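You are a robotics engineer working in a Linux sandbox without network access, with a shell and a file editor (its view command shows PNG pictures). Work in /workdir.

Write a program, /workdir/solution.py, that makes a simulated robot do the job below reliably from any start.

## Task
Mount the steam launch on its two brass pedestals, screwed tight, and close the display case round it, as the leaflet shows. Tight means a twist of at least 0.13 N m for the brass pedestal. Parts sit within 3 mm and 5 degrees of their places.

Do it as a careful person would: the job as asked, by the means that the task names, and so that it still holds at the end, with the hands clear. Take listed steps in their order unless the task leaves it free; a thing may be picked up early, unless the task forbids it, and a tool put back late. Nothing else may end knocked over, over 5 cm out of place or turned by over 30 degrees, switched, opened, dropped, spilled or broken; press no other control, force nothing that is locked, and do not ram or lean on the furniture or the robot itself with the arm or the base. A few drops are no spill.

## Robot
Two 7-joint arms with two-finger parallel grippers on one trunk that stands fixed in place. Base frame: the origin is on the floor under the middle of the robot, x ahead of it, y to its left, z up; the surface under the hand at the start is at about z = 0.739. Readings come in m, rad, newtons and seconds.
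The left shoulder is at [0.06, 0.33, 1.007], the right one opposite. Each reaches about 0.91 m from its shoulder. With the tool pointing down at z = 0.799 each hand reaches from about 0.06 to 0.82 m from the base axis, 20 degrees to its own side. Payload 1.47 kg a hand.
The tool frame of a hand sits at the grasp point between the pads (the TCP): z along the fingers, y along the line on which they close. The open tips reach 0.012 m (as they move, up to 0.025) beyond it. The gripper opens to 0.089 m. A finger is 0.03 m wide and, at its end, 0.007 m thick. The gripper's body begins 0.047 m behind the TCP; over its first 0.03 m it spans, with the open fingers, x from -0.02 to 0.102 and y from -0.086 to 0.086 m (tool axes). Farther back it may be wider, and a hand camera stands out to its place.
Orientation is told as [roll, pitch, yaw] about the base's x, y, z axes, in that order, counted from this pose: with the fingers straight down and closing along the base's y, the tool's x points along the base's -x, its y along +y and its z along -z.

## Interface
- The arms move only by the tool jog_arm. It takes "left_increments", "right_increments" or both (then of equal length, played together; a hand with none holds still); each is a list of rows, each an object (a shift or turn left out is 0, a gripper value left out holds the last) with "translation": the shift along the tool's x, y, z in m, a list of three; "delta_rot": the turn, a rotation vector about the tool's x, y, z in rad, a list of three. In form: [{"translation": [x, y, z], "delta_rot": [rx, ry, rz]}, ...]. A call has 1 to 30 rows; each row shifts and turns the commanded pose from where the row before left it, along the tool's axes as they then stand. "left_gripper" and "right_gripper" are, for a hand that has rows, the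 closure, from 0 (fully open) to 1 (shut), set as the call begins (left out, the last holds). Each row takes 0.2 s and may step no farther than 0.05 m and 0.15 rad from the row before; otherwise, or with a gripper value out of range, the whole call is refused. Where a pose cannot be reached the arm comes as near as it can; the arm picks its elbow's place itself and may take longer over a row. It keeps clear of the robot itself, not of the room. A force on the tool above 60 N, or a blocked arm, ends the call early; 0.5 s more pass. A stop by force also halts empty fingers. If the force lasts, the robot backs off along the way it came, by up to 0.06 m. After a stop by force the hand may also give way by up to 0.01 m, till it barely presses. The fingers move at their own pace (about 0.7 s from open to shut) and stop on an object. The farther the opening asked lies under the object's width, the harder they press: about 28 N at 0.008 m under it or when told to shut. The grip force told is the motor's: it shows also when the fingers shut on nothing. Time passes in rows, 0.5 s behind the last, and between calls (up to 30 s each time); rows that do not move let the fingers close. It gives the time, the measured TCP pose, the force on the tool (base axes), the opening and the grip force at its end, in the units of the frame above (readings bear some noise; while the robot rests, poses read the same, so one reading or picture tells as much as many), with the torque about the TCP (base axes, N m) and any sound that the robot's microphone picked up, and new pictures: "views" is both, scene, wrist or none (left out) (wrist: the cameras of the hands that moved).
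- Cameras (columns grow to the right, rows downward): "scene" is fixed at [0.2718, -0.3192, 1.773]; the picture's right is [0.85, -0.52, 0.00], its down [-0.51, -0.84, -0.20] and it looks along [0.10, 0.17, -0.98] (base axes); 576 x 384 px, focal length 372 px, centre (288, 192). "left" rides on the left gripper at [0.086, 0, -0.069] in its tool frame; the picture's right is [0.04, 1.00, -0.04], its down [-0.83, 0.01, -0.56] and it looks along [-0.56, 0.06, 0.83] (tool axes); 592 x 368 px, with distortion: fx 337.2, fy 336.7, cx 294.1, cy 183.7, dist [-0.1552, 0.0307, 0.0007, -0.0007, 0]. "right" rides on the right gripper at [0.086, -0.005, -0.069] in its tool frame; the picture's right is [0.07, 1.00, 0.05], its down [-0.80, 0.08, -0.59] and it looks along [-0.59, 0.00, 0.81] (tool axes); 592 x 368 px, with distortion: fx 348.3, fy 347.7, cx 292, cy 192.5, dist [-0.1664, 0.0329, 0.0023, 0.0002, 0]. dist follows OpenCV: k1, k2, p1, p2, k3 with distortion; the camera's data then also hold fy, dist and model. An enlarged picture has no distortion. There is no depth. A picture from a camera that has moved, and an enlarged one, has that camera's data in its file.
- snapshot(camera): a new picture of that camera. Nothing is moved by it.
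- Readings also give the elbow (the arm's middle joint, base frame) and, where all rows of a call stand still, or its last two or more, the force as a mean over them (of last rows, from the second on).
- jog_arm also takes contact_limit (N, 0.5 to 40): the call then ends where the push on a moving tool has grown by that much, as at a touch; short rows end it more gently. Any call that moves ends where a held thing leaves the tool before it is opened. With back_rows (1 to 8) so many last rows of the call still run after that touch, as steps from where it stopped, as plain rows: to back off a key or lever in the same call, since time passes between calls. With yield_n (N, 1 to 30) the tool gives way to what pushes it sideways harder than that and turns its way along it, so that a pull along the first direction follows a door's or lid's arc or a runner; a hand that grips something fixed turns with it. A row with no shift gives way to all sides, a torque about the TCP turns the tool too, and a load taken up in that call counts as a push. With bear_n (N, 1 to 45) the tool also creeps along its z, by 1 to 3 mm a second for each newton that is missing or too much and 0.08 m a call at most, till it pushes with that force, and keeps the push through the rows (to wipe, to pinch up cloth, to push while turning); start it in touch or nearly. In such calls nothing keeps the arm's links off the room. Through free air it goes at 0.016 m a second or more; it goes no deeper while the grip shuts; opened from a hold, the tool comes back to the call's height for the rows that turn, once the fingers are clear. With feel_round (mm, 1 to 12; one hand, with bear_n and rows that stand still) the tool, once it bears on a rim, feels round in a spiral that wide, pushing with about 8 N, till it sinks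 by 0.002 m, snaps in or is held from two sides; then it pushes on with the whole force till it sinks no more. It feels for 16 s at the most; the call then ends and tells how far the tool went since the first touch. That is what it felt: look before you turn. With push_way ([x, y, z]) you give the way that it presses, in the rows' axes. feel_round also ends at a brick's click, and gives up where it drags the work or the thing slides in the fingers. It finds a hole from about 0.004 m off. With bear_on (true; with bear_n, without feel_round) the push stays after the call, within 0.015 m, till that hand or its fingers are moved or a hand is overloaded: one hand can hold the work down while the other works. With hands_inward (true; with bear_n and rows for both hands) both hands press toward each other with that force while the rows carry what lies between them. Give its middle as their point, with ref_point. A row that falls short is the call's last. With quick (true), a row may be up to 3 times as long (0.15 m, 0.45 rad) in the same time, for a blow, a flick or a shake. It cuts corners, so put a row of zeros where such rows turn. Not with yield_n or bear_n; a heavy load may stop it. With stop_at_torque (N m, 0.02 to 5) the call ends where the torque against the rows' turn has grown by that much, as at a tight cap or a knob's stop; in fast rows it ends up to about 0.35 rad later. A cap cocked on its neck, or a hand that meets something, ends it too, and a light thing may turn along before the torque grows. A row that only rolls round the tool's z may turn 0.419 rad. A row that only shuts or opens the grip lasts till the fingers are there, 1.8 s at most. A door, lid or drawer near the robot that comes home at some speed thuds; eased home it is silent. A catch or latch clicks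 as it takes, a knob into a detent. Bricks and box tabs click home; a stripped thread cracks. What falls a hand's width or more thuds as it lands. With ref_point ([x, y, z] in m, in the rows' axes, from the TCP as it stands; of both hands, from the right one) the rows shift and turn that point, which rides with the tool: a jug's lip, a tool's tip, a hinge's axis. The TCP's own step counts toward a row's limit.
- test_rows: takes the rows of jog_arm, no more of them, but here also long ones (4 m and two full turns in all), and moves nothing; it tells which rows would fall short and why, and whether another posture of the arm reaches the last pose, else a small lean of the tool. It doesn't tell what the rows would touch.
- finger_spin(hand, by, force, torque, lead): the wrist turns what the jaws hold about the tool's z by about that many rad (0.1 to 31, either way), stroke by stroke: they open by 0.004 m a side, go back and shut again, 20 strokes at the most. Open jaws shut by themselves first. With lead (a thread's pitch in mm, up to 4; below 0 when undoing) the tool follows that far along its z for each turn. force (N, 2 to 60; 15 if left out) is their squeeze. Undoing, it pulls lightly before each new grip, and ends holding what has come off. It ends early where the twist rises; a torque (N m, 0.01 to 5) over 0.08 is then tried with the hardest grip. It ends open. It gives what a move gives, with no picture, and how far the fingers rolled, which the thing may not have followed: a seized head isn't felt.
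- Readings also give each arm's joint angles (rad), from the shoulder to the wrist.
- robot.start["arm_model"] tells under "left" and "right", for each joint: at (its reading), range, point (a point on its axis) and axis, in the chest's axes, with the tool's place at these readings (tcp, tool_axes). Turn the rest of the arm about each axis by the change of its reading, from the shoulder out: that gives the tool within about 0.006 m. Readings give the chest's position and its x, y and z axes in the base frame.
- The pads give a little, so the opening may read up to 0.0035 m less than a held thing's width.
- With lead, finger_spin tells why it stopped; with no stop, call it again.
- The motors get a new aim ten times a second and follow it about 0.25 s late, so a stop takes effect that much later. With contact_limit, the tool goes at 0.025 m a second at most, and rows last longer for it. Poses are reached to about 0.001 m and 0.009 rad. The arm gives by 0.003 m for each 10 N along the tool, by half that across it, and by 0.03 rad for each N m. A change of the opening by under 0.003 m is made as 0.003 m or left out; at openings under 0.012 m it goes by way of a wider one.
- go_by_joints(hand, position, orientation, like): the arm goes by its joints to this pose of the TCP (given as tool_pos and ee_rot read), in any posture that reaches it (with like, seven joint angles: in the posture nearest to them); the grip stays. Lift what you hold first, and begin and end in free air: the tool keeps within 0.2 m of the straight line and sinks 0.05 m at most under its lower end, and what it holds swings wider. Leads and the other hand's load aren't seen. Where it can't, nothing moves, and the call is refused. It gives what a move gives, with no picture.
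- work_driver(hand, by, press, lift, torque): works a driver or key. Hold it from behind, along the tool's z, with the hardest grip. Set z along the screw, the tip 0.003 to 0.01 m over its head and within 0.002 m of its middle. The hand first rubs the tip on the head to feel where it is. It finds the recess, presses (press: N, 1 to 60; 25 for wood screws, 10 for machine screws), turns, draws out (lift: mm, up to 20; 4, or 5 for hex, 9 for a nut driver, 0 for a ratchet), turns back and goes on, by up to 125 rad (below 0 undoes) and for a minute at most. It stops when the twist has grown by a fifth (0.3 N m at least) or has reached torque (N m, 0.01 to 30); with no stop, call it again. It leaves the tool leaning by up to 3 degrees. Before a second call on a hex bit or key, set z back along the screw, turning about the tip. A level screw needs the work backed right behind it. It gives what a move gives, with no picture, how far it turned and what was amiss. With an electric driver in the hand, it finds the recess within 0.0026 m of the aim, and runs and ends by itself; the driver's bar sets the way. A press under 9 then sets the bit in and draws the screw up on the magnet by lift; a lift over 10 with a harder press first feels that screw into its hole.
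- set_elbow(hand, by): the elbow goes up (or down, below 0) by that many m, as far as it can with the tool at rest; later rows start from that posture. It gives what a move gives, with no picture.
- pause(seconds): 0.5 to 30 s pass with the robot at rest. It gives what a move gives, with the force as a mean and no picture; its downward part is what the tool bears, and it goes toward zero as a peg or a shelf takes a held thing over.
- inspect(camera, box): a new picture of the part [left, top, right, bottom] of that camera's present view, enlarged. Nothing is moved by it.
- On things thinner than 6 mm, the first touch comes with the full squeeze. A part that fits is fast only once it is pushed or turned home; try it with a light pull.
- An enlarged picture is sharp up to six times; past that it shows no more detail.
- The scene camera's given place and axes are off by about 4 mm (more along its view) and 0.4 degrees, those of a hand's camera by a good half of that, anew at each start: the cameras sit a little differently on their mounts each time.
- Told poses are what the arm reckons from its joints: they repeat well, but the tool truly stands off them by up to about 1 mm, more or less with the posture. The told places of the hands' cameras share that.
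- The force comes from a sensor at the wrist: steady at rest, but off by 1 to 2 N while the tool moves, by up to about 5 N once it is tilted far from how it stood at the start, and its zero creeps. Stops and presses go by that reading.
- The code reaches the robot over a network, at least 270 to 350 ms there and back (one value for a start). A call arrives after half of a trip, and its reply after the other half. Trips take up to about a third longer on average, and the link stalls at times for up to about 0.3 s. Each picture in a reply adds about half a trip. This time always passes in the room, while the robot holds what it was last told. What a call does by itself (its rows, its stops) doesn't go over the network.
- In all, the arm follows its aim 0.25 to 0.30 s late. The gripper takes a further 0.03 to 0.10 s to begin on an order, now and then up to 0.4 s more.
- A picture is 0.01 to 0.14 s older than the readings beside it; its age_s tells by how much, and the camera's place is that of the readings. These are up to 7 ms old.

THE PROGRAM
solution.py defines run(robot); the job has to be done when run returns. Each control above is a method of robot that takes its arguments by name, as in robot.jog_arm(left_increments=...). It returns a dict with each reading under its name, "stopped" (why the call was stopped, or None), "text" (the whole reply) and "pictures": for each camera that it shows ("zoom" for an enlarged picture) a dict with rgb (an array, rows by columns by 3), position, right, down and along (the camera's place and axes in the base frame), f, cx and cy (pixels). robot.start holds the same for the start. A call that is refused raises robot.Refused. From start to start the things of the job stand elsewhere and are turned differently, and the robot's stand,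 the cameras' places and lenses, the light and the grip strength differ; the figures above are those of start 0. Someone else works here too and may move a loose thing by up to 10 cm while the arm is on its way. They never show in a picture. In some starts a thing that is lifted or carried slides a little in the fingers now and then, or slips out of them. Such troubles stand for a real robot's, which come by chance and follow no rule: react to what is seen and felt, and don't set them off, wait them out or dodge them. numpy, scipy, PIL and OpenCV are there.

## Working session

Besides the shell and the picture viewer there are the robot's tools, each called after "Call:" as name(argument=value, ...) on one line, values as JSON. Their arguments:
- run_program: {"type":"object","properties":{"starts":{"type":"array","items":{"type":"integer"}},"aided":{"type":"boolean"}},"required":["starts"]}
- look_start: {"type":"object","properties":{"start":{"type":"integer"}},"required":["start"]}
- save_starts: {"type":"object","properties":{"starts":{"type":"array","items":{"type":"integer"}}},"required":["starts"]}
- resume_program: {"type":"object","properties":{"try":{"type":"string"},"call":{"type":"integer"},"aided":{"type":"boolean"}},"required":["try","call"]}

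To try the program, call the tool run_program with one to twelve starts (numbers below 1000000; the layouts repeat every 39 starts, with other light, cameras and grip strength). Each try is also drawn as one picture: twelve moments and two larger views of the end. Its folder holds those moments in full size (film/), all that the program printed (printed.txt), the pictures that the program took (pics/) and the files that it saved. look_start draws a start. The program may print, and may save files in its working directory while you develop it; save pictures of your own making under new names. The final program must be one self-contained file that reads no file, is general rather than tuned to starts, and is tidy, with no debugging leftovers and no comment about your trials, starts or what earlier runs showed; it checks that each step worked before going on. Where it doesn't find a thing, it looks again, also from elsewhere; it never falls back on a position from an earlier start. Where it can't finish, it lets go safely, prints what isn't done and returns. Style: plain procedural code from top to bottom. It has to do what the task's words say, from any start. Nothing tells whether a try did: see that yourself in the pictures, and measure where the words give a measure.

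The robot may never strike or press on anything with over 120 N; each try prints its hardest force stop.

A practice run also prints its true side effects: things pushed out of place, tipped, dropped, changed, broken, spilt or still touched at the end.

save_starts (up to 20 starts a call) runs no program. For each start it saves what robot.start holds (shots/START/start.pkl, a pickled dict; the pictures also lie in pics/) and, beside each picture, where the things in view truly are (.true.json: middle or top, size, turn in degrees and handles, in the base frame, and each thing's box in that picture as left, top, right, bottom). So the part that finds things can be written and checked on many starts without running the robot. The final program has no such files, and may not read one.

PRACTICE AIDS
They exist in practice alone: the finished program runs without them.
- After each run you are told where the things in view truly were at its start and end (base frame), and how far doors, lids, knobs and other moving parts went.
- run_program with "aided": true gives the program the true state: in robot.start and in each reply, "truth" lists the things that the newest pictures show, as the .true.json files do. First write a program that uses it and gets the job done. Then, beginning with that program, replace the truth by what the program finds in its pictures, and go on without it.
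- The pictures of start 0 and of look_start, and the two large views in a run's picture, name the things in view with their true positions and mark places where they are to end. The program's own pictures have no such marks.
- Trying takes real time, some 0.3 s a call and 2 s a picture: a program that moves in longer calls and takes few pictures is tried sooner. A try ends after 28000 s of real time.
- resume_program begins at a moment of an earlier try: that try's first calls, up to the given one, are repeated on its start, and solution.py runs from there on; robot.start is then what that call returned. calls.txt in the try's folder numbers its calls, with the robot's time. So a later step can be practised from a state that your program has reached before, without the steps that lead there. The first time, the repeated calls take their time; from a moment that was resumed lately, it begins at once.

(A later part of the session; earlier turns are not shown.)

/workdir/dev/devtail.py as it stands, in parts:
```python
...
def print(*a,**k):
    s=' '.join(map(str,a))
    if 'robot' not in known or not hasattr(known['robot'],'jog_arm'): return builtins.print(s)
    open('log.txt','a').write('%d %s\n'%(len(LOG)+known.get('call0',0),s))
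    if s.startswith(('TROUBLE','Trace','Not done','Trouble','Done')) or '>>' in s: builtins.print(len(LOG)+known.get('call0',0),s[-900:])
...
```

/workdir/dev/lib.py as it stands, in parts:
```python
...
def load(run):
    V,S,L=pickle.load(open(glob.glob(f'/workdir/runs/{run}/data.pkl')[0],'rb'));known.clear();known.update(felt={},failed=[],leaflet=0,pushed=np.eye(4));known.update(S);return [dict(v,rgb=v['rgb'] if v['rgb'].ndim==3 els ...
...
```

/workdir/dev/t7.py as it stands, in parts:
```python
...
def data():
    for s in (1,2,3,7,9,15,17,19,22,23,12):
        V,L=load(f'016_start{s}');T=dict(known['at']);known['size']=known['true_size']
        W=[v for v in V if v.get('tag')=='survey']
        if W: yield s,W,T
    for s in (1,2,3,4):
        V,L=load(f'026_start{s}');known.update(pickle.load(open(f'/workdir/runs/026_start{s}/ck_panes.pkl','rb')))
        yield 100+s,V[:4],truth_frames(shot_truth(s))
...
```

```bash
cd /workdir/dev && cat devtail.py | head -70; ./r <<'E'
V,L=load('054_start154')
print(len(L), L[100][2].keys())
for i,(c,x,r) in enumerate(L):
    if 'truth' in r and r['truth']:
        t=[(np.round(t['centre'],3).tolist(),t.get('turn_deg',t.get('yaw'))) for t in r['truth'] if 'pedestal' in t['name']]
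        if i>110 and i<290: print(i+1,c,t)
E
```

```text
# ---- development helpers
import pickle, time
np.set_printoptions(precision=4, suppress=True, linewidth=160)
LOG = []
import builtins,os
def print(*a,**k):
    s=' '.join(map(str,a))
    if 'robot' not in known or not hasattr(known['robot'],'jog_arm'): return builtins.print(s)
    open('log.txt','a').write('%d %s\n'%(len(LOG)+known.get('call0',0),s))
    if s.startswith(('TROUBLE','Trace','Not done','Trouble','Done')) or '>>' in s: builtins.print(len(LOG)+known.get('call0',0),s[-900:])
_act = act
def act(control, **a):
    assert len(LOG)<1300,'too many calls'
    try:
        r = _act(control, **a)
    except known['robot'].Refused as e:
        print('REFUSED', control, e); raise
    except Trouble:
        LOG.append((control, a, {k: v for k, v in known['reading'].items() if k != 'pictures'})); raise
    LOG.append((control, a, {k: v for k, v in r.items() if k != 'pictures'}))
    if r['stopped'] and 'was asked' not in r['stopped'] and 'amount asked' not in r['stopped']: print('   [%d] stop:' % len(LOG), r['stopped'][:150])
    for l in r['text'].split('\n'):
        if l and control!='set_elbow' and not l.startswith(('left_','right_','chest','left joints','right joints','time','stopped','taken','stops so far','hardest press','head pan')) and 'cx and cy' not in l: print('   [%d] >> %s'%(len(LOG),l[:160]))
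    return r
def extra():
    return [l for l in known['reading']['text'].split('\n') if not l.startswith(('left_', 'right_', 'chest', 'left joints', 'right joints'))]
def truth(name):
    return [t for t in known['reading']['truth'] if t['name'] == name]

VIEWS=[]
_snapshot,_close_up=snapshot,close_up
def _keep(v):
    v['call']=len(LOG); v['at']={k:f.copy() for k,f in known['at'].items()}; VIEWS.append(v)
    for old in VIEWS[-12:-6]: old.pop('edges',None)
    return v
def snapshot(*a,**k): return _keep(_snapshot(*a,**k))
def close_up(*a,**k): return _keep(_close_up(*a,**k))
def state(): return {k:v for k,v in known.items() if k!='robot'}
def checkpoint(tag):
    import copy
    print('== checkpoint',tag,'call',len(LOG)+known.get('call0',0),'t',known['reading']['time_s'],'cpu',round(time.process_time()),'MB',__import__('resource').getrusage(0).ru_maxrss//1024)
    pickle.dump(dict(state(),call0=len(LOG)+known.get('call0',0)),open('ck_%s.pkl'%tag,'wb'))
def resume(robot,path):
    known.clear(); known.update(failed=[],leaflet=0,pushed=np.eye(4)); known.update(pickle.load(open(path,'rb')),robot=robot); known['reading'].update(robot.start)
def dump():
    checkpoint('end')
    for old in VIEWS: old.pop('edges',None)
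    pickle.dump(([dict(v,rgb=cv2.imencode('.jpg',v['rgb'],[cv2.IMWRITE_JPEG_QUALITY,98,cv2.IMWRITE_JPEG_SAMPLING_FACTOR,0x111111])[1]) for v in VIEWS],state(),LOG),open('data.pkl','wb'))
def mm(v): return np.round(np.array(v)*1000,2)
def rel(a,b):
    e=inverse(a)@b; return '%s mm %s mrad'%(mm(e[:3,3]),np.round(turn_of(e)*1000,1))
def truth_frames(T=None):
    out={};n={}
    names={'display case base':'base','model steam launch':'launch','display case lid':'lid','brass pedestal':'pedestal','long pane':'long pane','short pane':'short pane','display case project board':'board'}
    for t in (T or known['reading']['truth']):
        k=names.get(t['name'])
        if not k: continue
        F=shift(t['centre'])@turn(Z*np.radians(t['yaw']))
        if k=='board': F=F@turn(Z*np.pi/2)@shift(Z*(.0117-t['size'][2]/2))
        else: F=F@turn(X*np.radians(t['tilt'] if 'pane' not in k else 0))@shift(-Z*t['size'][2]/2)
        if k in('pedestal','long pane','short pane'): n[k]=n.get(k,0)+1; k+=' %d'%n[k]
        out[k]=F
    return out
def err(n,F):
    T=known['reading'].get('truth')
    if not T: return ''
    c=corners_of(n);m=(c.min(0)+c.max(0))/2
    d=[carry(F,m)-carry(G,m) for k,G in truth_frames([t for t in T if 'centre' in t and 'yaw' in t]).items() if kind_of(k)==kind_of(n)]
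    return 'err %s'%mm(min(d,key=np.linalg.norm)).round(1) if d else ''

468 dict_keys(['stopped', 'text', 'time_s', 'left_tool_pos', 'left_ee_rot', 'left_contact_force', 'left_wrist_torque', 'left_grip_width', 'left_grasp_force', 'left_joint angles', 'left_elbow', 'right_tool_pos', 'right_ee_rot', 'right_contact_force', 'right_wrist_torque', 'right_grip_width', 'right_grasp_force', 'right_joint angles', 'right_elbow', "left joints allow a turn about the tool's z of", 'chest position', 'chest axes', 'truth'])
112 jog_arm [([0.316, -0.068, 0.757], -136.0), ([0.491, -0.178, 0.768], 166.0)]
113 jog_arm [([0.316, -0.068, 0.757], -136.0), ([0.491, -0.178, 0.768], 166.0)]
114 jog_arm [([0.316, -0.068, 0.757], -136.0), ([0.49, -0.178, 0.798], 166.0)]
115 jog_arm [([0.316, -0.068, 0.757], -136.0), ([0.548, -0.028, 0.871], -72.0)]
116 inspect [([0.316, -0.068, 0.757], -136.0), ([0.548, -0.028, 0.871], -72.0)]
117 jog_arm [([0.316, -0.068, 0.757], -136.0), ([0.547, -0.027, 0.83], -72.0)]
118 inspect [([0.316, -0.068, 0.757], -136.0), ([0.547, -0.027, 0.83], -72.0)]
119 inspect [([0.316, -0.068, 0.757], -136.0), ([0.547, -0.027, 0.831], -72.0)]
120 jog_arm [([0.316, -0.068, 0.757], -136.0), ([0.547, -0.028, 0.805], -72.0)]
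121 jog_arm [([0.316, -0.068, 0.757], -136.0), ([0.547, -0.028, 0.792], -72.0)]
122 jog_arm [([0.316, -0.068, 0.757], -136.0), ([0.547, -0.028, 0.792], 109.0)]
123 jog_arm [([0.316, -0.068, 0.757], -136.0), ([0.547, -0.028, 0.792], 109.0)]
124 jog_arm [([0.316, -0.068, 0.757], -136.0), ([0.547, -0.028, 0.792], 109.0)]
125 jog_arm [([0.316, -0.068, 0.757], -136.0), ([0.547, -0.029, 0.792], -71.0)]
126 jog_arm [([0.316, -0.068, 0.757], -136.0), ([0.547, -0.029, 0.792], -71.0)]
127 jog_arm [([0.316, -0.068, 0.757], -136.0), ([0.547, -0.029, 0.792], -71.0)]
128 jog_arm [([0.316, -0.068, 0.757], -135.0), ([0.547, -0.029, 0.791], 108.0)]
129 jog_arm [([0.316, -0.068, 0.757], -135.0), ([0.547, -0.029, 0.791], 108.0)]
130 jog_arm [([0.316, -0.068, 0.757], -135.0), ([0.547, -0.029, 0.791], 108.0)]
131 jog_arm [([0.316, -0.068, 0.757], -135.0), ([0.547, -0.029, 0.791], -72.0)]
132 jog_arm [([0.316, -0.068, 0.757], -135.0), ([0.547, -0.029, 0.791], -72.0)]
133 jog_arm [([0.316, -0.068, 0.757], -135.0), ([0.547, -0.029, 0.791], -72.0)]
134 jog_arm [([0.316, -0.068, 0.757], -135.0), ([0.547, -0.029, 0.791], 108.0)]
135 jog_arm [([0.316, -0.068, 0.757], -135.0), ([0.547, -0.029, 0.791], 108.0)]
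136 jog_arm [([0.316, -0.068, 0.757], -135.0), ([0.547, -0.029, 0.791], 108.0)]
137 jog_arm [([0.316, -0.068, 0.757], -135.0), ([0.547, -0.029, 0.79], -72.0)]
138 jog_arm [([0.316, -0.068, 0.757], -135.0), ([0.547, -0.029, 0.79], -72.0)]
139 jog_arm [([0.316, -0.068, 0.757], -135.0), ([0.547, -0.029, 0.79], -72.0)]
140 jog_arm [([0.316, -0.068, 0.757], -135.0), ([0.547, -0.029, 0.79], 108.0)]
141 jog_arm [([0.316, -0.068, 0.757], -135.0), ([0.547, -0.029, 0.79], 108.0)]
142 jog_arm [([0.316, -0.068, 0.757], -135.0), ([0.547, -0.029, 0.79], 108.0)]
143 jog_arm [([0.316, -0.068, 0.757], -135.0), ([0.547, -0.029, 0.79], 82.0)]
144 jog_arm [([0.316, -0.068, 0.757], -135.0), ([0.547, -0.029, 0.79], 82.0)]
145 jog_arm [([0.316, -0.068, 0.757], -135.0), ([0.547, -0.029, 0.79], 82.0)]
146 jog_arm [([0.316, -0.068, 0.757], -135.0), ([0.547, -0.029, 0.79], 82.0)]
147 jog_arm [([0.316, -0.068, 0.757], -135.0), ([0.547, -0.029, 0.79], 82.0)]
148 jog_arm [([0.316, -0.068, 0.757], -135.0), ([0.547, -0.029, 0.79], 82.0)]
149 jog_arm [([0.316, -0.068, 0.757], -135.0), ([0.547, -0.029, 0.79], 78.0)]
150 jog_arm [([0.316, -0.068, 0.757], -135.0), ([0.547, -0.029, 0.79], 75.0)]
151 jog_arm [([0.316, -0.068, 0.757], -135.0), ([0.547, -0.029, 0.79], 74.0)]
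152 jog_arm [([0.316, -0.068, 0.757], -135.0), ([0.547, -0.029, 0.79], 72.0)]
153 jog_arm [([0.316, -0.068, 0.757], -135.0), ([0.547, -0.029, 0.79], 70.0)]
154 jog_arm [([0.316, -0.068, 0.757], -135.0), ([0.547, -0.029, 0.79], 69.0)]
155 jog_arm [([0.316, -0.068, 0.757], -135.0), ([0.547, -0.029, 0.79], 67.0)]
156 jog_arm [([0.316, -0.068, 0.757], -135.0), ([0.547, -0.029, 0.79], 67.0)]
157 jog_arm [([0.316, -0.068, 0.757], -135.0), ([0.547, -0.029, 0.79], 67.0)]
158 inspect [([0.316, -0.068, 0.757], -135.0), ([0.547, -0.029, 0.79], 67.0)]
159 inspect [([0.316, -0.068, 0.757], -135.0), ([0.547, -0.029, 0.79], 67.0)]
160 jog_arm [([0.316, -0.068, 0.757], -135.0), ([0.547, -0.029, 0.79], 67.0)]
161 go_by_joints [([0.316, -0.068, 0.757], -135.0), ([0.547, -0.029, 0.79], 67.0)]
162 jog_arm [([0.316, -0.068, 0.757], -135.0), ([0.547, -0.029, 0.79], 67.0)]
163 inspect [([0.316, -0.068, 0.757], -135.0), ([0.547, -0.029, 0.79], 67.0)]
164 jog_arm [([0.316, -0.068, 0.757], -135.0), ([0.547, -0.029, 0.79], 67.0)]
165 inspect [([0.316, -0.068, 0.757], -135.0), ([0.547, -0.029, 0.79], 67.0)]
166 jog_arm [([0.316, -0.068, 0.757], -135.0), ([0.547, -0.029, 0.79], 67.0)]
167 inspect [([0.316, -0.068, 0.757], -135.0), ([0.547, -0.029, 0.79], 67.0)]
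168 jog_arm [([0.316, -0.068, 0.757], -135.0), ([0.547, -0.029, 0.79], 67.0)]
169 jog_arm [([0.316, -0.068, 0.757], -135.0), ([0.547, -0.029, 0.79], 67.0)]
170 jog_arm [([0.316, -0.068, 0.757], -135.0), ([0.547, -0.029, 0.79], 67.0)]
171 jog_arm [([0.406, -0.064, 0.787], -134.0), ([0.547, -0.029, 0.79], 67.0)]
172 jog_arm [([0.442, 0.006, 0.792], 166.0), ([0.547, -0.029, 0.79], 67.0)]
173 jog_arm [([0.442, 0.006, 0.771], 165.0), ([0.547, -0.029, 0.79], 67.0)]
174 jog_arm [([0.442, 0.006, 0.77], 165.0), ([0.547, -0.029, 0.79], 67.0)]
175 jog_arm [([0.442, 0.006, 0.77], 165.0), ([0.547, -0.029, 0.79], 67.0)]
176 jog_arm [([0.44, 0.008, 0.768], 165.0), ([0.547, -0.029, 0.79], 67.0)]
177 jog_arm [([0.44, 0.008, 0.768], 165.0), ([0.547, -0.029, 0.79], 67.0)]
178 jog_arm [([0.44, 0.008, 0.768], 165.0), ([0.547, -0.029, 0.79], 67.0)]
179 go_by_joints [([0.44, 0.008, 0.768], 165.0), ([0.547, -0.029, 0.79], 67.0)]
180 jog_arm [([0.44, 0.008, 0.768], 165.0), ([0.547, -0.029, 0.79], 67.0)]
181 jog_arm [([0.44, 0.008, 0.768], 165.0), ([0.547, -0.029, 0.79], 67.0)]
182 inspect [([0.44, 0.008, 0.768], 165.0), ([0.547, -0.029, 0.79], 67.0)]
183 jog_arm [([0.44, 0.008, 0.768], 165.0), ([0.547, -0.029, 0.79], 67.0)]
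184 jog_arm [([0.44, 0.008, 0.768], 165.0), ([0.547, -0.029, 0.79], 67.0)]
185 inspect [([0.44, 0.008, 0.768], 165.0), ([0.547, -0.029, 0.79], 67.0)]
186 jog_arm [([0.44, 0.008, 0.768], 165.0), ([0.547, -0.029, 0.79], 67.0)]
187 inspect [([0.44, 0.008, 0.768], 165.0), ([0.547, -0.029, 0.79], 67.0)]
188 jog_arm [([0.44, 0.008, 0.768], 165.0), ([0.547, -0.029, 0.79], 67.0)]
189 jog_arm [([0.44, 0.008, 0.768], 165.0), ([0.547, -0.029, 0.79], 67.0)]
190 jog_arm [([0.44, 0.008, 0.768], 165.0), ([0.547, -0.029, 0.79], 67.0)]
191 jog_arm [([0.44, 0.008, 0.799], 165.0), ([0.547, -0.029, 0.79], 67.0)]
192 jog_arm [([0.552, 0.059, 0.87], 178.0), ([0.547, -0.029, 0.79], 67.0)]
193 inspect [([0.552, 0.059, 0.871], 177.0), ([0.547, -0.029, 0.79], 67.0)]
194 jog_arm [([0.553, 0.058, 0.831], 177.0), ([0.547, -0.029, 0.79], 67.0)]
195 inspect [([0.552, 0.058, 0.831], 177.0), ([0.547, -0.029, 0.79], 67.0)]
196 inspect [([0.552, 0.058, 0.831], 177.0), ([0.547, -0.029, 0.79], 67.0)]
197 jog_arm [([0.552, 0.058, 0.805], 177.0), ([0.547, -0.029, 0.79], 67.0)]
198 jog_arm [([0.552, 0.059, 0.792], 177.0), ([0.547, -0.029, 0.79], 67.0)]
199 jog_arm [([0.552, 0.058, 0.792], -2.0), ([0.547, -0.029, 0.79], 67.0)]
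200 jog_arm [([0.552, 0.058, 0.792], -2.0), ([0.547, -0.029, 0.79], 67.0)]
201 jog_arm [([0.552, 0.058, 0.792], -2.0), ([0.547, -0.029, 0.79], 67.0)]
202 jog_arm [([0.552, 0.059, 0.792], 178.0), ([0.547, -0.028, 0.79], 67.0)]
203 jog_arm [([0.552, 0.059, 0.792], 178.0), ([0.547, -0.028, 0.79], 67.0)]
204 jog_arm [([0.552, 0.059, 0.792], 178.0), ([0.547, -0.028, 0.79], 67.0)]
205 jog_arm [([0.552, 0.059, 0.791], -2.0), ([0.547, -0.029, 0.79], 67.0)]
206 jog_arm [([0.552, 0.059, 0.791], -2.0), ([0.547, -0.029, 0.79], 67.0)]
207 jog_arm [([0.552, 0.059, 0.791], -2.0), ([0.547, -0.029, 0.79], 67.0)]
208 jog_arm [([0.552, 0.059, 0.791], 178.0), ([0.547, -0.028, 0.79], 67.0)]
209 jog_arm [([0.552, 0.059, 0.791], 178.0), ([0.547, -0.028, 0.79], 67.0)]
210 jog_arm [([0.552, 0.059, 0.791], 178.0), ([0.547, -0.028, 0.79], 67.0)]
211 jog_arm [([0.552, 0.059, 0.791], -2.0), ([0.547, -0.028, 0.79], 67.0)]
212 jog_arm [([0.552, 0.059, 0.791], -2.0), ([0.547, -0.028, 0.79], 67.0)]
213 jog_arm [([0.552, 0.059, 0.791], -2.0), ([0.547, -0.028, 0.79], 67.0)]
214 jog_arm [([0.552, 0.058, 0.79], 178.0), ([0.547, -0.029, 0.79], 67.0)]
215 jog_arm [([0.552, 0.058, 0.79], 178.0), ([0.547, -0.029, 0.79], 67.0)]
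216 jog_arm [([0.552, 0.058, 0.79], 178.0), ([0.547, -0.029, 0.79], 67.0)]
217 jog_arm [([0.552, 0.058, 0.79], -3.0), ([0.547, -0.029, 0.79], 67.0)]
218 jog_arm [([0.552, 0.058, 0.79], -3.0), ([0.547, -0.029, 0.79], 67.0)]
219 jog_arm [([0.552, 0.058, 0.79], -3.0), ([0.547, -0.029, 0.79], 67.0)]
220 jog_arm [([0.552, 0.058, 0.79], -27.0), ([0.547, -0.029, 0.79], 67.0)]
221 jog_arm [([0.552, 0.058, 0.79], -27.0), ([0.547, -0.029, 0.79], 67.0)]
222 jog_arm [([0.552, 0.058, 0.79], -27.0), ([0.547, -0.029, 0.79], 67.0)]
223 jog_arm [([0.552, 0.058, 0.79], -27.0), ([0.547, -0.029, 0.79], 67.0)]
224 jog_arm [([0.552, 0.058, 0.79], -27.0), ([0.547, -0.029, 0.79], 67.0)]
225 jog_arm [([0.552, 0.058, 0.79], -27.0), ([0.547, -0.029, 0.79], 67.0)]
226 jog_arm [([0.552, 0.058, 0.79], -32.0), ([0.547, -0.029, 0.79], 67.0)]
227 jog_arm [([0.552, 0.058, 0.79], -34.0), ([0.547, -0.029, 0.79], 67.0)]
228 jog_arm [([0.552, 0.058, 0.79], -35.0), ([0.547, -0.029, 0.79], 67.0)]
229 jog_arm [([0.552, 0.058, 0.79], -37.0), ([0.547, -0.029, 0.79], 67.0)]
230 jog_arm [([0.552, 0.058, 0.79], -39.0), ([0.547, -0.029, 0.79], 67.0)]
231 jog_arm [([0.552, 0.058, 0.79], -41.0), ([0.547, -0.029, 0.79], 67.0)]
232 jog_arm [([0.552, 0.058, 0.79], -43.0), ([0.547, -0.029, 0.79], 67.0)]
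233 jog_arm [([0.552, 0.058, 0.79], -45.0), ([0.547, -0.029, 0.79], 67.0)]
234 jog_arm [([0.552, 0.058, 0.79], -45.0), ([0.547, -0.029, 0.79], 67.0)]
235 jog_arm [([0.552, 0.058, 0.79], -45.0), ([0.547, -0.029, 0.79], 67.0)]
236 inspect [([0.552, 0.058, 0.79], -45.0), ([0.547, -0.029, 0.79], 67.0)]
237 inspect [([0.552, 0.058, 0.79], -45.0), ([0.547, -0.029, 0.79], 67.0)]
238 jog_arm [([0.552, 0.058, 0.79], -45.0), ([0.547, -0.029, 0.79], 67.0)]
239 jog_arm [([0.552, 0.058, 0.79], -45.0), ([0.547, -0.029, 0.79], 67.0)]
240 jog_arm [([0.552, 0.058, 0.79], -45.0), ([0.547, -0.029, 0.79], 67.0)]
241 jog_arm [([0.552, 0.058, 0.79], -45.0), ([0.547, -0.029, 0.79], 67.0)]
242 inspect [([0.552, 0.058, 0.79], -45.0), ([0.547, -0.029, 0.79], 67.0)]
243 go_by_joints [([0.552, 0.058, 0.79], -45.0), ([0.547, -0.029, 0.79], 67.0)]
244 jog_arm [([0.552, 0.058, 0.79], -45.0), ([0.547, -0.029, 0.79], 67.0)]
245 inspect [([0.552, 0.058, 0.79], -45.0), ([0.547, -0.029, 0.79], 67.0)]
246 jog_arm [([0.552, 0.058, 0.79], -45.0), ([0.547, -0.029, 0.79], 67.0)]
247 inspect [([0.552, 0.058, 0.79], -45.0), ([0.547, -0.029, 0.79], 67.0)]
248 jog_arm [([0.552, 0.058, 0.79], -45.0), ([0.547, -0.029, 0.79], 67.0)]
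249 jog_arm [([0.552, 0.058, 0.79], -45.0), ([0.547, -0.029, 0.79], 67.0)]
250 jog_arm [([0.552, 0.058, 0.79], -45.0), ([0.547, -0.029, 0.79], 67.0)]
251 jog_arm [([0.552, 0.058, 0.79], -45.0), ([0.547, -0.029, 0.79], 67.0)]
252 jog_arm [([0.552, 0.058, 0.79], -45.0), ([0.547, -0.029, 0.79], 67.0)]
253 inspect [([0.552, 0.058, 0.79], -45.0), ([0.547, -0.029, 0.79], 67.0)]
254 inspect [([0.552, 0.058, 0.79], -45.0), ([0.547, -0.029, 0.79], 67.0)]
255 jog_arm [([0.552, 0.058, 0.79], -45.0), ([0.547, -0.029, 0.79], 67.0)]
256 inspect [([0.552, 0.058, 0.79], -45.0), ([0.547, -0.029, 0.79], 67.0)]
257 jog_arm [([0.552, 0.058, 0.79], -45.0), ([0.547, -0.029, 0.79], 67.0)]
258 jog_arm [([0.552, 0.058, 0.79], -45.0), ([0.547, -0.029, 0.79], 67.0)]
259 inspect [([0.552, 0.058, 0.79], -45.0), ([0.547, -0.029, 0.79], 67.0)]
260 jog_arm [([0.552, 0.058, 0.79], -45.0), ([0.547, -0.029, 0.79], 67.0)]
261 jog_arm [([0.552, 0.058, 0.79], -45.0), ([0.547, -0.029, 0.79], 67.0)]
262 jog_arm [([0.552, 0.058, 0.79], -45.0), ([0.547, -0.029, 0.79], 67.0)]
263 jog_arm [([0.552, 0.058, 0.79], -45.0), ([0.547, -0.029, 0.79], 67.0)]
264 jog_arm [([0.552, 0.058, 0.79], -45.0), ([0.547, -0.029, 0.79], 67.0)]
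265 jog_arm [([0.552, 0.058, 0.79], -45.0), ([0.547, -0.029, 0.79], 67.0)]
266 jog_arm [([0.552, 0.058, 0.79], -45.0), ([0.547, -0.029, 0.79], 67.0)]
267 jog_arm [([0.552, 0.058, 0.79], -45.0), ([0.547, -0.029, 0.79], 67.0)]
268 inspect [([0.552, 0.058, 0.79], -45.0), ([0.547, -0.029, 0.79], 67.0)]
269 jog_arm [([0.552, 0.058, 0.79], -45.0), ([0.547, -0.029, 0.79], 67.0)]
270 jog_arm [([0.552, 0.058, 0.79], -45.0), ([0.547, -0.029, 0.79], 67.0)]
271 inspect [([0.552, 0.058, 0.79], -45.0), ([0.547, -0.029, 0.79], 67.0)]
272 jog_arm [([0.552, 0.058, 0.79], -45.0), ([0.547, -0.029, 0.79], 67.0)]
273 jog_arm [([0.552, 0.058, 0.79], -45.0), ([0.547, -0.029, 0.79], 67.0)]
274 jog_arm [([0.552, 0.058, 0.79], -45.0), ([0.547, -0.029, 0.79], 67.0)]
275 snapshot [([0.552, 0.058, 0.79], -45.0), ([0.547, -0.029, 0.79], 67.0)]
276 go_by_joints [([0.552, 0.058, 0.79], -45.0), ([0.547, -0.029, 0.79], 67.0)]
277 jog_arm [([0.552, 0.058, 0.79], -45.0), ([0.547, -0.029, 0.79], 67.0)]
278 go_by_joints [([0.552, 0.058, 0.79], -45.0), ([0.547, -0.029, 0.79], 67.0)]
279 jog_arm [([0.552, 0.058, 0.79], -45.0), ([0.547, -0.029, 0.79], 67.0)]
280 go_by_joints [([0.552, 0.058, 0.79], -45.0), ([0.547, -0.029, 0.79], 67.0)]
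281 jog_arm [([0.552, 0.058, 0.79], -45.0), ([0.547, -0.029, 0.79], 67.0)]
282 snapshot [([0.552, 0.058, 0.79], -45.0), ([0.547, -0.029, 0.79], 67.0)]
283 jog_arm [([0.552, 0.058, 0.79], -45.0), ([0.547, -0.029, 0.79], 67.0)]
284 go_by_joints [([0.552, 0.058, 0.79], -45.0), ([0.547, -0.029, 0.79], 67.0)]
285 jog_arm [([0.552, 0.058, 0.79], -45.0), ([0.547, -0.029, 0.79], 67.0)]
286 inspect [([0.552, 0.058, 0.79], -45.0), ([0.547, -0.029, 0.79], 67.0)]
287 go_by_joints [([0.552, 0.058, 0.79], -45.0), ([0.547, -0.029, 0.79], 67.0)]
288 jog_arm [([0.552, 0.058, 0.79], -45.0), ([0.547, -0.029, 0.79], 67.0)]
289 inspect [([0.552, 0.058, 0.79], -45.0), ([0.547, -0.029, 0.79], 67.0)]
290 jog_arm [([0.552, 0.058, 0.79], -45.0), ([0.547, -0.029, 0.79], 67.0)]
```

```bash
cd /workdir/dev && ./r <<'E'
V,L=load('054_start154')
prev=None
for i,(c,x,r) in enumerate(L):
    if 'truth' in r and r['truth']:
        t=[t.get('yaw') for t in r['truth'] if 'pedestal' in t['name']]
        if i>238 and t!=prev: print(i+1,c,t)
        prev=t
E
./lg 054_start154 260 470 'plan\|glance\|measure\|watch\|in hand' | head -60
```

```text
390 jog_arm [-45.0, 85.0]
263 push [0.34 0.05 -0.14] mm [-0.1 -0.1 -1.8] mrad [-3.9 -2.8 9.7]
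271 confirm launch 0.95 0.93 [-0.11 0.35 0.23] mm [1.3 -1.4 0. ] mrad
271 == checkpoint launch call 271 t 729.2 cpu 83 MB 239
282 board 0.91 0.91 [0.21 -0.42 0. ] mm [0. 0. -0.7] mrad
282 == checkpoint board call 282 t 756.1 cpu 87 MB 240
294 grip short pane 1 left 2.9 2.94 0 [-0.37 -0.25 -0.04] mm [-0.8 -0.4 0.4] mrad [0. -0.1 0.6]
306 over [-0.63 -0.29 5.76] mm [-7. 0.7 0.7] mrad
308 feel (0, 0, 0) [-0.24 0.14 -10.43] mm [-5. 0.6 0.7] mrad [0.2 0.3 0.3] [-0.04, -0.06, 0.0]
314 down [0.72 -0.61 -0.37] mm [-4. -0.4 0.7] mrad [-3.6 2.1 10.2] [0.1, 0.46, -0.03]
321 confirm short pane 1 0.86 1.0 [-0.13 -0.05 0.42] mm [-0. 2.2 -1.1] mrad
321 == checkpoint s1 call 321 t 846.0 cpu 97 MB 246
330 grip short pane 2 left 2.9 2.94 0 [-0.33 0.15 -1.05] mm [3.9 1.3 2.4] mrad [0. 0. 1.2]
340 over [-0.18 0.81 5.78] mm [3.9 2. 0.9] mrad
342 feel (0, 0, 0) [0.12 0.3 -9.08] mm [2. 0.3 1.3] mrad [-0.3 0.5 0.1] [-0.06, -0.02, -0.03]
347 down [0.24 0.42 0.38] mm [2.9 -0.7 1.1] mrad [-0.3 2.6 7.1] [0.04, 0.14, -0.05]
355 confirm short pane 2 0.78 0.99 [0.04 0.16 0.18] mm [-0. -0.6 0.5] mrad
355 == checkpoint s2 call 355 t 924.1 cpu 107 MB 262
355 == checkpoint shorts call 355 t 924.1 cpu 107 MB 262
364 grip long pane 1 left 2.9 2.94 0 [0.37 -0.07 1. ] mm [4.2 3.7 0.4] mrad [0.4 -0.4 0.3]
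379 over [-0.19 0.56 4.75] mm [2. 1.1 -1.5] mrad
381 feel (0, 0, 0) [-0.35 0.35 -10.35] mm [2. 0.4 -1.5] mrad [0.4 -0.1 -0.5] [0.02, 0.08, 0.01]
390 down [0.66 0.49 -0.09] mm [2. -1.6 -1.5] mrad [-3.3 2.9 9.1] [0.04, 0.19, 0.0]
397 confirm long pane 1 0.83 0.9 [-0. 0.16 -0.34] mm [0. 0. -0.4] mrad
397 == checkpoint l1 call 397 t 1019.4 cpu 115 MB 272
406 grip long pane 2 left 2.9 2.94 0 [-0.46 0.33 -0.4 ] mm [2.1 1.9 -0.9] mrad [0.4 0. 0.3]
419 over [-0.41 0.14 5.75] mm [0. 2.1 -2.9] mrad
421 feel (0, 0, 0) [-0.13 -0.05 -10.03] mm [-2. 2.7 -0.9] mrad [0.7 -1. -0.2] [-0.02, 0.14, 0.04]
427 down [0.28 0.6 0.02] mm [2. 0.7 0.1] mrad [-1.5 0.1 7.2] [0.02, 0.24, 0.1]
434 confirm long pane 2 0.79 0.98 [-0.39 -0.38 -0.77] mm [-0. 6.9 -4. ] mrad
434 == checkpoint l2 call 434 t 1102.2 cpu 124 MB 273
434 == checkpoint longs call 434 t 1102.2 cpu 124 MB 273
445 grip lid right 21.2 21.26 0 [0.15 -0.04 -0.17] mm [3.9 0.7 5.2] mrad [0.1 0.5 0.1]
451 over [-0.81 -0.88 4.95] mm [-3. 2.7 0.5] mrad
455 feel (0, 0, 0) [-0.07 -0.32 -7.29] mm [0.5 0.3 0.1] mrad [-0.7 -0.6 4. ] [0.03, 0.03, -0.04]
458 push [0.04 -0.42 -1.04] mm [0.5 0.3 0.1] mrad [-2.9 -2.4 7.8]
467 confirm lid 0.8 0.92 [-0.06 -0.32 -0.56] mm [6.2 -2. 3.4] mrad
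467 == checkpoint lid call 467 t 1168.5 cpu 129 MB 274
468 Done
468 == checkpoint end call 468 t 1173.7 cpu 129 MB 274
```

```bash
cd /workdir/dev && ./r <<'E'
V,L=load('054_start154')
for i in range(378,394):
    c,x,r=L[i]
    h='left' if 'left_increments' in x else 'right'
    t=[(t['name'][:6]+t['name'][-4:],np.round(t['centre'],4).tolist(),t.get('yaw'),t.get('tilt')) for t in r['truth'] if any(k in t['name'] for k in('pedestal','launch','case base'))]
    print(i+1,c,h,len(x.get(h+'_increments',[])),x.get('contact_limit',''),r.get('time_s'),r.get(h+'_tool_pos'),r.get(h+'_contact_force'),(r['stopped'] or '')[:50]); print('     ',[(a[0],a[2]) for a in t])
print(L[389][2]['text'])
print([t for t in L[389][2]['truth'] if 'pedestal' in t['name']])
E
tail -30 ../runs/054_start154/printed.txt | cut -c1-300
```

```text
379 jog_arm left 2  985.6 [0.5002, 0.0174, 1.0021] [0.3, 0.0, -0.4] 
      [('displabase', -93.0), ('model unch', -93.0), ('brass stal', -45.0), ('brass stal', 67.0)]
380 jog_arm left 4 4 987.4 [0.5, 0.0177, 0.9874] [0.4, -0.1, -0.5] 
      [('displabase', -93.0), ('model unch', -93.0), ('brass stal', -45.0), ('brass stal', 67.0)]
381 inspect right 0  None None None 
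      [('displabase', -93.0), ('model unch', -93.0), ('brass stal', -45.0), ('brass stal', 67.0)]
382 jog_arm right 9  991.6 [0.3508, -0.2086, 1.0545] [0.3, 0.3, -0.2] 
      [('displabase', -93.0), ('model unch', -93.0), ('brass stal', -45.0), ('brass stal', 67.0)]
383 go_by_joints right 0  993.0 [0.3508, -0.2087, 1.0543] [0.1, 0.4, 0.1] 
      [('displabase', -93.0), ('model unch', -93.0), ('brass stal', -45.0), ('brass stal', 67.0)]
384 jog_arm right 7  995.3 [0.3332, -0.3571, 1.0607] [-0.1, 0.2, -0.2] 
      [('displabase', -93.0), ('model unch', -93.0), ('brass stal', -45.0), ('brass stal', 67.0)]
385 go_by_joints right 0  996.9 [0.3331, -0.3568, 1.0605] [0.2, 0.3, -0.2] 
      [('displabase', -93.0), ('model unch', -93.0), ('brass stal', -45.0), ('brass stal', 67.0)]
386 jog_arm right 7  999.2 [0.3153, -0.5051, 1.0671] [-0.1, 0.5, 0.2] 
      [('displabase', -93.0), ('model unch', -93.0), ('brass stal', -45.0), ('brass stal', 67.0)]
387 jog_arm left 23 8 1004.9 [0.4998, 0.017, 0.8833] [0.2, -0.1, 0.5] stopped in row 23 (left hand): the force on the to
      [('displabase', -93.0), ('model unch', -93.0), ('brass stal', -45.0), ('brass stal', 67.0)]
388 jog_arm left 2  1006.3 [0.4998, 0.017, 0.8833] [-1.8, 1.8, 5.7] 
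      [('displabase', -93.0), ('model unch', -93.0), ('brass stal', -45.0), ('brass stal', 67.0)]
389 jog_arm left 1  1007.4 [0.4999, 0.0169, 0.8833] [-2.5, 2.3, 7.4] 
      [('displabase', -93.0), ('model unch', -93.0), ('brass stal', -45.0), ('brass stal', 67.0)]
390 jog_arm left 1  1008.6 [0.5001, 0.0169, 0.8833] [-3.3, 2.9, 9.1] 
      [('displabase', -93.0), ('model unch', -93.0), ('brass stal', -45.0), ('brass stal', 85.0)]
391 jog_arm left 1  1009.8 [0.5001, 0.0169, 0.8833] [0.3, 0.2, 0.7] 
      [('displabase', -93.0), ('model unch', -93.0), ('brass stal', -45.0), ('brass stal', 85.0)]
392 jog_arm left 2  1011.3 [0.5001, 0.0169, 0.8833] [0.4, -0.1, 0.4] 
      [('displabase', -93.0), ('model unch', -93.0), ('brass stal', -45.0), ('brass stal', 85.0)]
393 jog_arm left 3  1012.8 [0.4997, 0.0174, 0.9328] [0.2, -0.3, 0.3] 
      [('displabase', -93.0), ('model unch', -93.0), ('brass stal', -45.0), ('brass stal', 85.0)]
394 jog_arm left 4  1014.8 [0.5102, 0.0026, 1.0205] [0.5, -0.2, 0.3] 
      [('displabase', -93.0), ('model unch', -93.0), ('brass stal', -45.0), ('brass stal', 85.0)]
time_s: 1008.6
left_tool_pos: [0.5001, 0.0169, 0.8833]
left_ee_rot: [-0.002, 0.005, 1.515]
left_contact_force: [-3.3, 2.9, 9.1]
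left_wrist_torque: [0.04, 0.19, 0.0]
left_grip_width: 0.0029
left_grasp_force: 24.8
left_joint angles: [0.649, 0.316, -0.035, 1.887, 0.017, 0.934, -1.023]
left_elbow: [0.1732, 0.246, 1.2691]
right_tool_pos: [0.3152, -0.5046, 1.0671]
right_ee_rot: [0.002, 0.004, -2.086]
right_contact_force: [-0.2, 0.5, 0.1]
right_wrist_torque: [-0.08, -0.03, -0.02]
right_grip_width: 0.0889
right_grasp_force: 0.0
right_joint angles: [-0.033, -0.648, -0.405, 2.272, -0.239, 1.477, -1.396]
right_elbow: [-0.0789, -0.3461, 1.2701]
left joints allow a turn about the tool's z of: [2.094, -4.712]
chest position: [-0.0002, 0.0001, 1.0069]
chest axes: [[1.0, 0.0, 0.0002], [0.0, 1.0, -0.0001], [-0.0002, 0.0001, 1.0]]
[{'name': 'brass pedestal', 'centre': [0.553, 0.058, 0.79], 'size': [0.025, 0.025, 0.031], 'yaw': -45.0, 'tilt': 0, 'foot_top_z': [0.774, 0.805]}, {'name': 'brass pedestal', 'centre': [0.548, -0.029, 0.79], 'size': [0.025, 0.025, 0.031], 'yaw': 85.0, 'tilt': 0, 'foot_top_z': [0.774, 0.805]}]
468 Done
```

```bash
cd /workdir/dev && ls ../runs/*/data.pkl | wc -l && ./r <<'E'
for f in sorted(glob.glob('/workdir/runs/*/data.pkl')):
    try: V,S,L=pickle.load(open(f,'rb'))
    except Exception as e: continue
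    run=f.split('/')[-2]
    try: c0=pickle.load(open(f'/workdir/runs/{run}/ck_peds.pkl','rb'))['call0']-S.get('call0',0)
    except Exception: continue
    prev=None;out=[]
    for i,(c,x,r) in enumerate(L):
        if i<c0 or not r.get('truth'): continue
        b=[t for t in r['truth'] if t['name']=='display case base']
        p=[t for t in r['truth'] if 'pedestal' in t['name']]
        if not b or len(p)!=2: continue
        t=np.array([q['yaw']-b[0]['yaw'] for q in p])
        if prev is not None and np.abs((t-prev+180)%360-180).max()>1.5: out.append((i+1,((t-prev+180)%360-180).tolist()));prev=t
        if prev is None: prev=t
    print(run,len(L),out)
E
```

```text
56
027_start8 253 []
054_start148 572 []
054_start149 696 []
054_start150 465 []
054_start151 444 []
054_start152 491 []
054_start153 443 []
054_start154 468 [(390, [0.0, 18.0])]
054_start155 447 []
054_start156 404 []
054_start157 507 []
054_start158 440 []
054_start159 447 []
```

```bash
cd /workdir && ls -la runs/*/data.pkl | awk '{print $5,$9}' | tail -50 | tr '\n' ' ' | sed 's/runs\///g;s/\/data.pkl//g'; ls runs/051_start136; ls runs/054_start154/film; grep -n "^39[01]\|^38[789]" runs/054_start154/calls.txt | cut -c1-250
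```

```text
12761518 012_start16 3439347 013_start16 6117892 014_start16 2709194 015_start16 13336582 016_start1 1995622 016_start12 13327460 016_start15 13336801 016_start17 13337592 016_start19 13326252 016_start2 13327066 016_start22 1995469 016_start23 13324942 016_start3 1997009 016_start4 13328475 016_start7 13329736 016_start9 18135711 017_start0 6763371 019_start0 12239718 020_start0 7429229 021_start0 11659123 022_start0 23924276 023_start0 15743529 025_start0 30339295 027_start4 7274969 027_start7 40016034 027_start8 36262065 029_start0 34939024 029_start13 34906314 029_start16 34944691 029_start17 38217391 029_start20 36924492 029_start3 36882228 029_start6 38282444 029_start9 6015413 030_start0 5968216 040_start19 30420164 052_start142 12807380 053_start142 15051679 054_start148 27513126 054_start149 16558647 054_start150 13239086 054_start151 16466260 054_start152 15537387 054_start153 13578265 054_start154 13371754 054_start155 13103638 054_start156 14023793 054_start157 14686934 054_start158 14473472 054_start159 calls.txt
ck_board.pkl
ck_end.pkl
ck_l1.pkl
ck_l2.pkl
ck_launch.pkl
ck_lid.pkl
ck_longs.pkl
ck_p1.pkl
ck_p2.pkl
ck_peds.pkl
ck_s1.pkl
ck_s2.pkl
ck_secure.pkl
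ck_shorts.pkl
ck_survey.pkl
film.png
log.txt
printed.txt
solution.py
00_0s.png
01_44s.png
02_80s.png
03_104s.png
04_177s.png
05_263s.png
06_385s.png
07_550s.png
08_766s.png
09_899s.png
10_1054s.png
11_1174s.png
387:387 1004.9 s jog_arm
388:388 1006.3 s jog_arm
389:389 1007.4 s jog_arm
390:390 1008.6 s jog_arm
391:391 1009.8 s jog_arm
```

```bash
cd /workdir/dev && ./lg 054_start156 160 176;  grep -E "^(38[0-9]|39[0-9]|40[0-4]) " ../runs/054_start156/log.txt | grep -v checkp | cut -c1-220; ./r <<'E'
V,L=load('054_start156')
for i in range(392,402):
    c,x,r=L[i]
    if 'right_tool_pos' in r: print(i+1,c,len(x.get('right_increments',[])),r['right_tool_pos'],r['right_ee_rot'],r['right_joint angles'],r['right_elbow'],'|',r['left_tool_pos'],r['left_ee_rot'],r['left_elbow'])
E
```

```text
165 glance base [0.85, 0.85] [0.37 0.12 -0. ] mm [-0. -0. -0.] mrad err [-1.9 -0.4 -0.1]
166 glance pedestal 1 [0.91] [0.44 -0.45 0.17] mm [-0. 0. 21.3] mrad err [-1.4 -0.3 -0.7]
167 == checkpoint p1 call 167 t 444.9 cpu 67 MB 372
173 measure pedestal 2 left 0.93 err [0.4 -0.7 0.1] 0.001
173 plan pedestal 2 []
173 plan pedestal 2 []
173 Trouble: there is no way to carry the pedestal 2
384 measure long pane 1 left 0.96 err [0.5 0.1 2. ] 1.0
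384    plan long pane 1 [('left', 0.0, 0.0), ('right', -0.08, 0.0)]
386    glance long pane 1 [0.97] [0.   0.06 0.  ] mm [ 0. -0. -0.] mrad err [0.5 0.2 2. ]
389    grip long pane 1 left 2.9 2.87 0 [-0.2  -0.08  0.1 ] mm [ 3.   1.2 -2.9] mrad [-0.1 -0.6  1. ]
392    glance base [0.9, 0.9] [ 0.07  0.99 -0.  ] mm [0.  0.  1.9] mrad err [ 0.1  0.3 -0.1]
392    watch (np.float64(-0.08), array([ 0.21, -0.05,  1.05]))
393    elbow right [-0.1  -0.65 -0.43  2.26 -0.26  1.49  2.42] [-0.71 -0.57  0.    2.27  0.    1.44  2.14] 8.2 [-0.57  0.14  0.5 ] mm [-2.  1.  0.] mrad
396    elbow right [-0.12 -0.27  0.39  1.2  -0.34  2.11  0.29] [ 0.48 -0.24 -0.01  1.18 -0.48  2.17  0.41] 4.39 [-0.34  0.07  0.27] mm [0. 0. 0.] mrad
398    elbow right [ 0.99 -0.43  0.23  1.53 -0.68  1.91 -1.11] [ 1.34 -0.4   0.04  1.51 -0.79  2.   -1.02] 2.63 [-0.14  0.09  0.15] mm [1.  0.8 2.5] mrad
399    [399] >> right hand out of reach, approached as far as the arm can: row 13 (row 13: the arm would meet the robot's body; short by 0.007 m and 0.07 rad)
399 Trouble: the right hand was stopped on its way
399    plan long pane 2 [('left', 0.0, 0.0), ('right', -0.4, 0.4)]
399    plan long pane 2 [('left', 0.0, 0.0)]
400    [400] >> right hand out of reach, approached as far as the arm can: row 1 (row 1: the arm would meet the robot's body; short by 0.031 m and 0.0 rad)
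400 Trouble: the right hand was stopped on its way
401    [401] >> right hand out of reach, approached as far as the arm can: row 1 (row 1: the arm would meet the robot's body; short by 0.031 m and 0.0 rad)
401 Trouble: the right hand was stopped on its way
401    plan long pane 2 [('left', 0.0, 0.0), ('right', -0.4, 0.4)]
401    plan long pane 2 [('left', 0.0, 0.0)]
402    [402] >> right hand out of reach, approached as far as the arm can: row 1 (row 1: the arm would meet the robot's body; short by 0.031 m and 0.0 rad)
402 Trouble: the right hand was stopped on its way
403    [403] >> right hand out of reach, approached as far as the arm can: row 1 (row 1: the arm would meet the robot's body; short by 0.031 m and 0.0 rad)
403 Trouble: the right hand was stopped on its way
403    plan long pane 2 [('left', 0.0, 0.0), ('right', -0.4, 0.4)]
403    plan long pane 2 [('left', 0.0, 0.0)]
404    [404] >> right hand out of reach, approached as far as the arm can: row 1 (row 1: the arm would meet the robot's body; short by 0.031 m and 0.0 rad)
404 Trouble: the right hand was stopped on its way
393 go_by_joints 0 [0.2969, -0.5297, 1.0666] [0.005, 0.004, 0.298] [-0.707, -0.571, 0.005, 2.272, 0.002, 1.445, 2.14] [-0.027, -0.2559, 1.2819] | [0.4179, -0.069, 1.0049] [-0.002, 0.0, 1.749] [0.1402, 0.254, 1.283]
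394 jog_arm 30 [0.3599, -0.3811, 1.3456] [0.113, 0.246, 2.081] [-0.311, -0.182, 0.3, 1.07, -0.269, 2.204, 0.897] [0.061, -0.3139, 1.3039] | [0.418, -0.069, 1.0049] [-0.002, 0.0, 1.749] [0.1402, 0.254, 1.283]
395 jog_arm 11 [0.363, -0.3047, 1.3457] [0.328, 0.225, 2.956] [-0.122, -0.267, 0.386, 1.196, -0.342, 2.11, 0.286] [0.0319, -0.307, 1.302] | [0.4179, -0.0691, 1.005] [-0.002, 0.0, 1.749] [0.1402, 0.254, 1.283]
396 go_by_joints 0 [0.3627, -0.3048, 1.3454] [0.328, 0.225, 2.956] [0.483, -0.236, -0.009, 1.182, -0.485, 2.169, 0.414] [0.0452, -0.338, 1.304] | [0.4178, -0.0692, 1.005] [-0.002, 0.0, 1.749] [0.1402, 0.254, 1.283]
397 jog_arm 29 [0.2843, -0.1148, 1.3457] [0.555, -0.496, -1.248] [0.988, -0.426, 0.229, 1.529, -0.675, 1.909, -1.11] [0.009, -0.386, 1.295] | [0.4178, -0.0693, 1.0049] [-0.002, 0.0, 1.749] [0.1402, 0.254, 1.283]
398 go_by_joints 0 [0.2845, -0.1149, 1.3457] [0.555, -0.494, -1.25] [1.339, -0.405, 0.037, 1.511, -0.792, 2.0, -1.021] [0.043, -0.3949, 1.2969] | [0.4178, -0.0692, 1.005] [-0.002, 0.0, 1.749] [0.1402, 0.254, 1.283]
399 jog_arm 19 [0.2127, -0.0551, 1.3451] [0.185, -0.848, -0.224] [1.557, -0.48, 0.12, 1.66, -0.86, 1.887, -1.655] [0.053, -0.4191, 1.291] | [0.4178, -0.0692, 1.0049] [-0.002, 0.0, 1.749] [0.1402, 0.254, 1.283]
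400 jog_arm 18 [0.2129, -0.0551, 1.345] [0.187, -0.846, -0.225] [1.557, -0.478, 0.119, 1.66, -0.86, 1.887, -1.653] [0.053, -0.4191, 1.291] | [0.4178, -0.0692, 1.0049] [-0.002, 0.0, 1.749] [0.1402, 0.254, 1.283]
401 jog_arm 18 [0.2129, -0.0551, 1.345] [0.187, -0.846, -0.225] [1.557, -0.478, 0.119, 1.66, -0.86, 1.887, -1.653] [0.053, -0.4191, 1.291] | [0.4178, -0.0692, 1.0049] [-0.002, 0.0, 1.749] [0.1402, 0.254, 1.283]
402 jog_arm 18 [0.2128, -0.0551, 1.345] [0.187, -0.846, -0.225] [1.557, -0.478, 0.119, 1.66, -0.86, 1.887, -1.653] [0.053, -0.4191, 1.291] | [0.4178, -0.0692, 1.0049] [-0.002, 0.0, 1.749] [0.1402, 0.254, 1.283]
```

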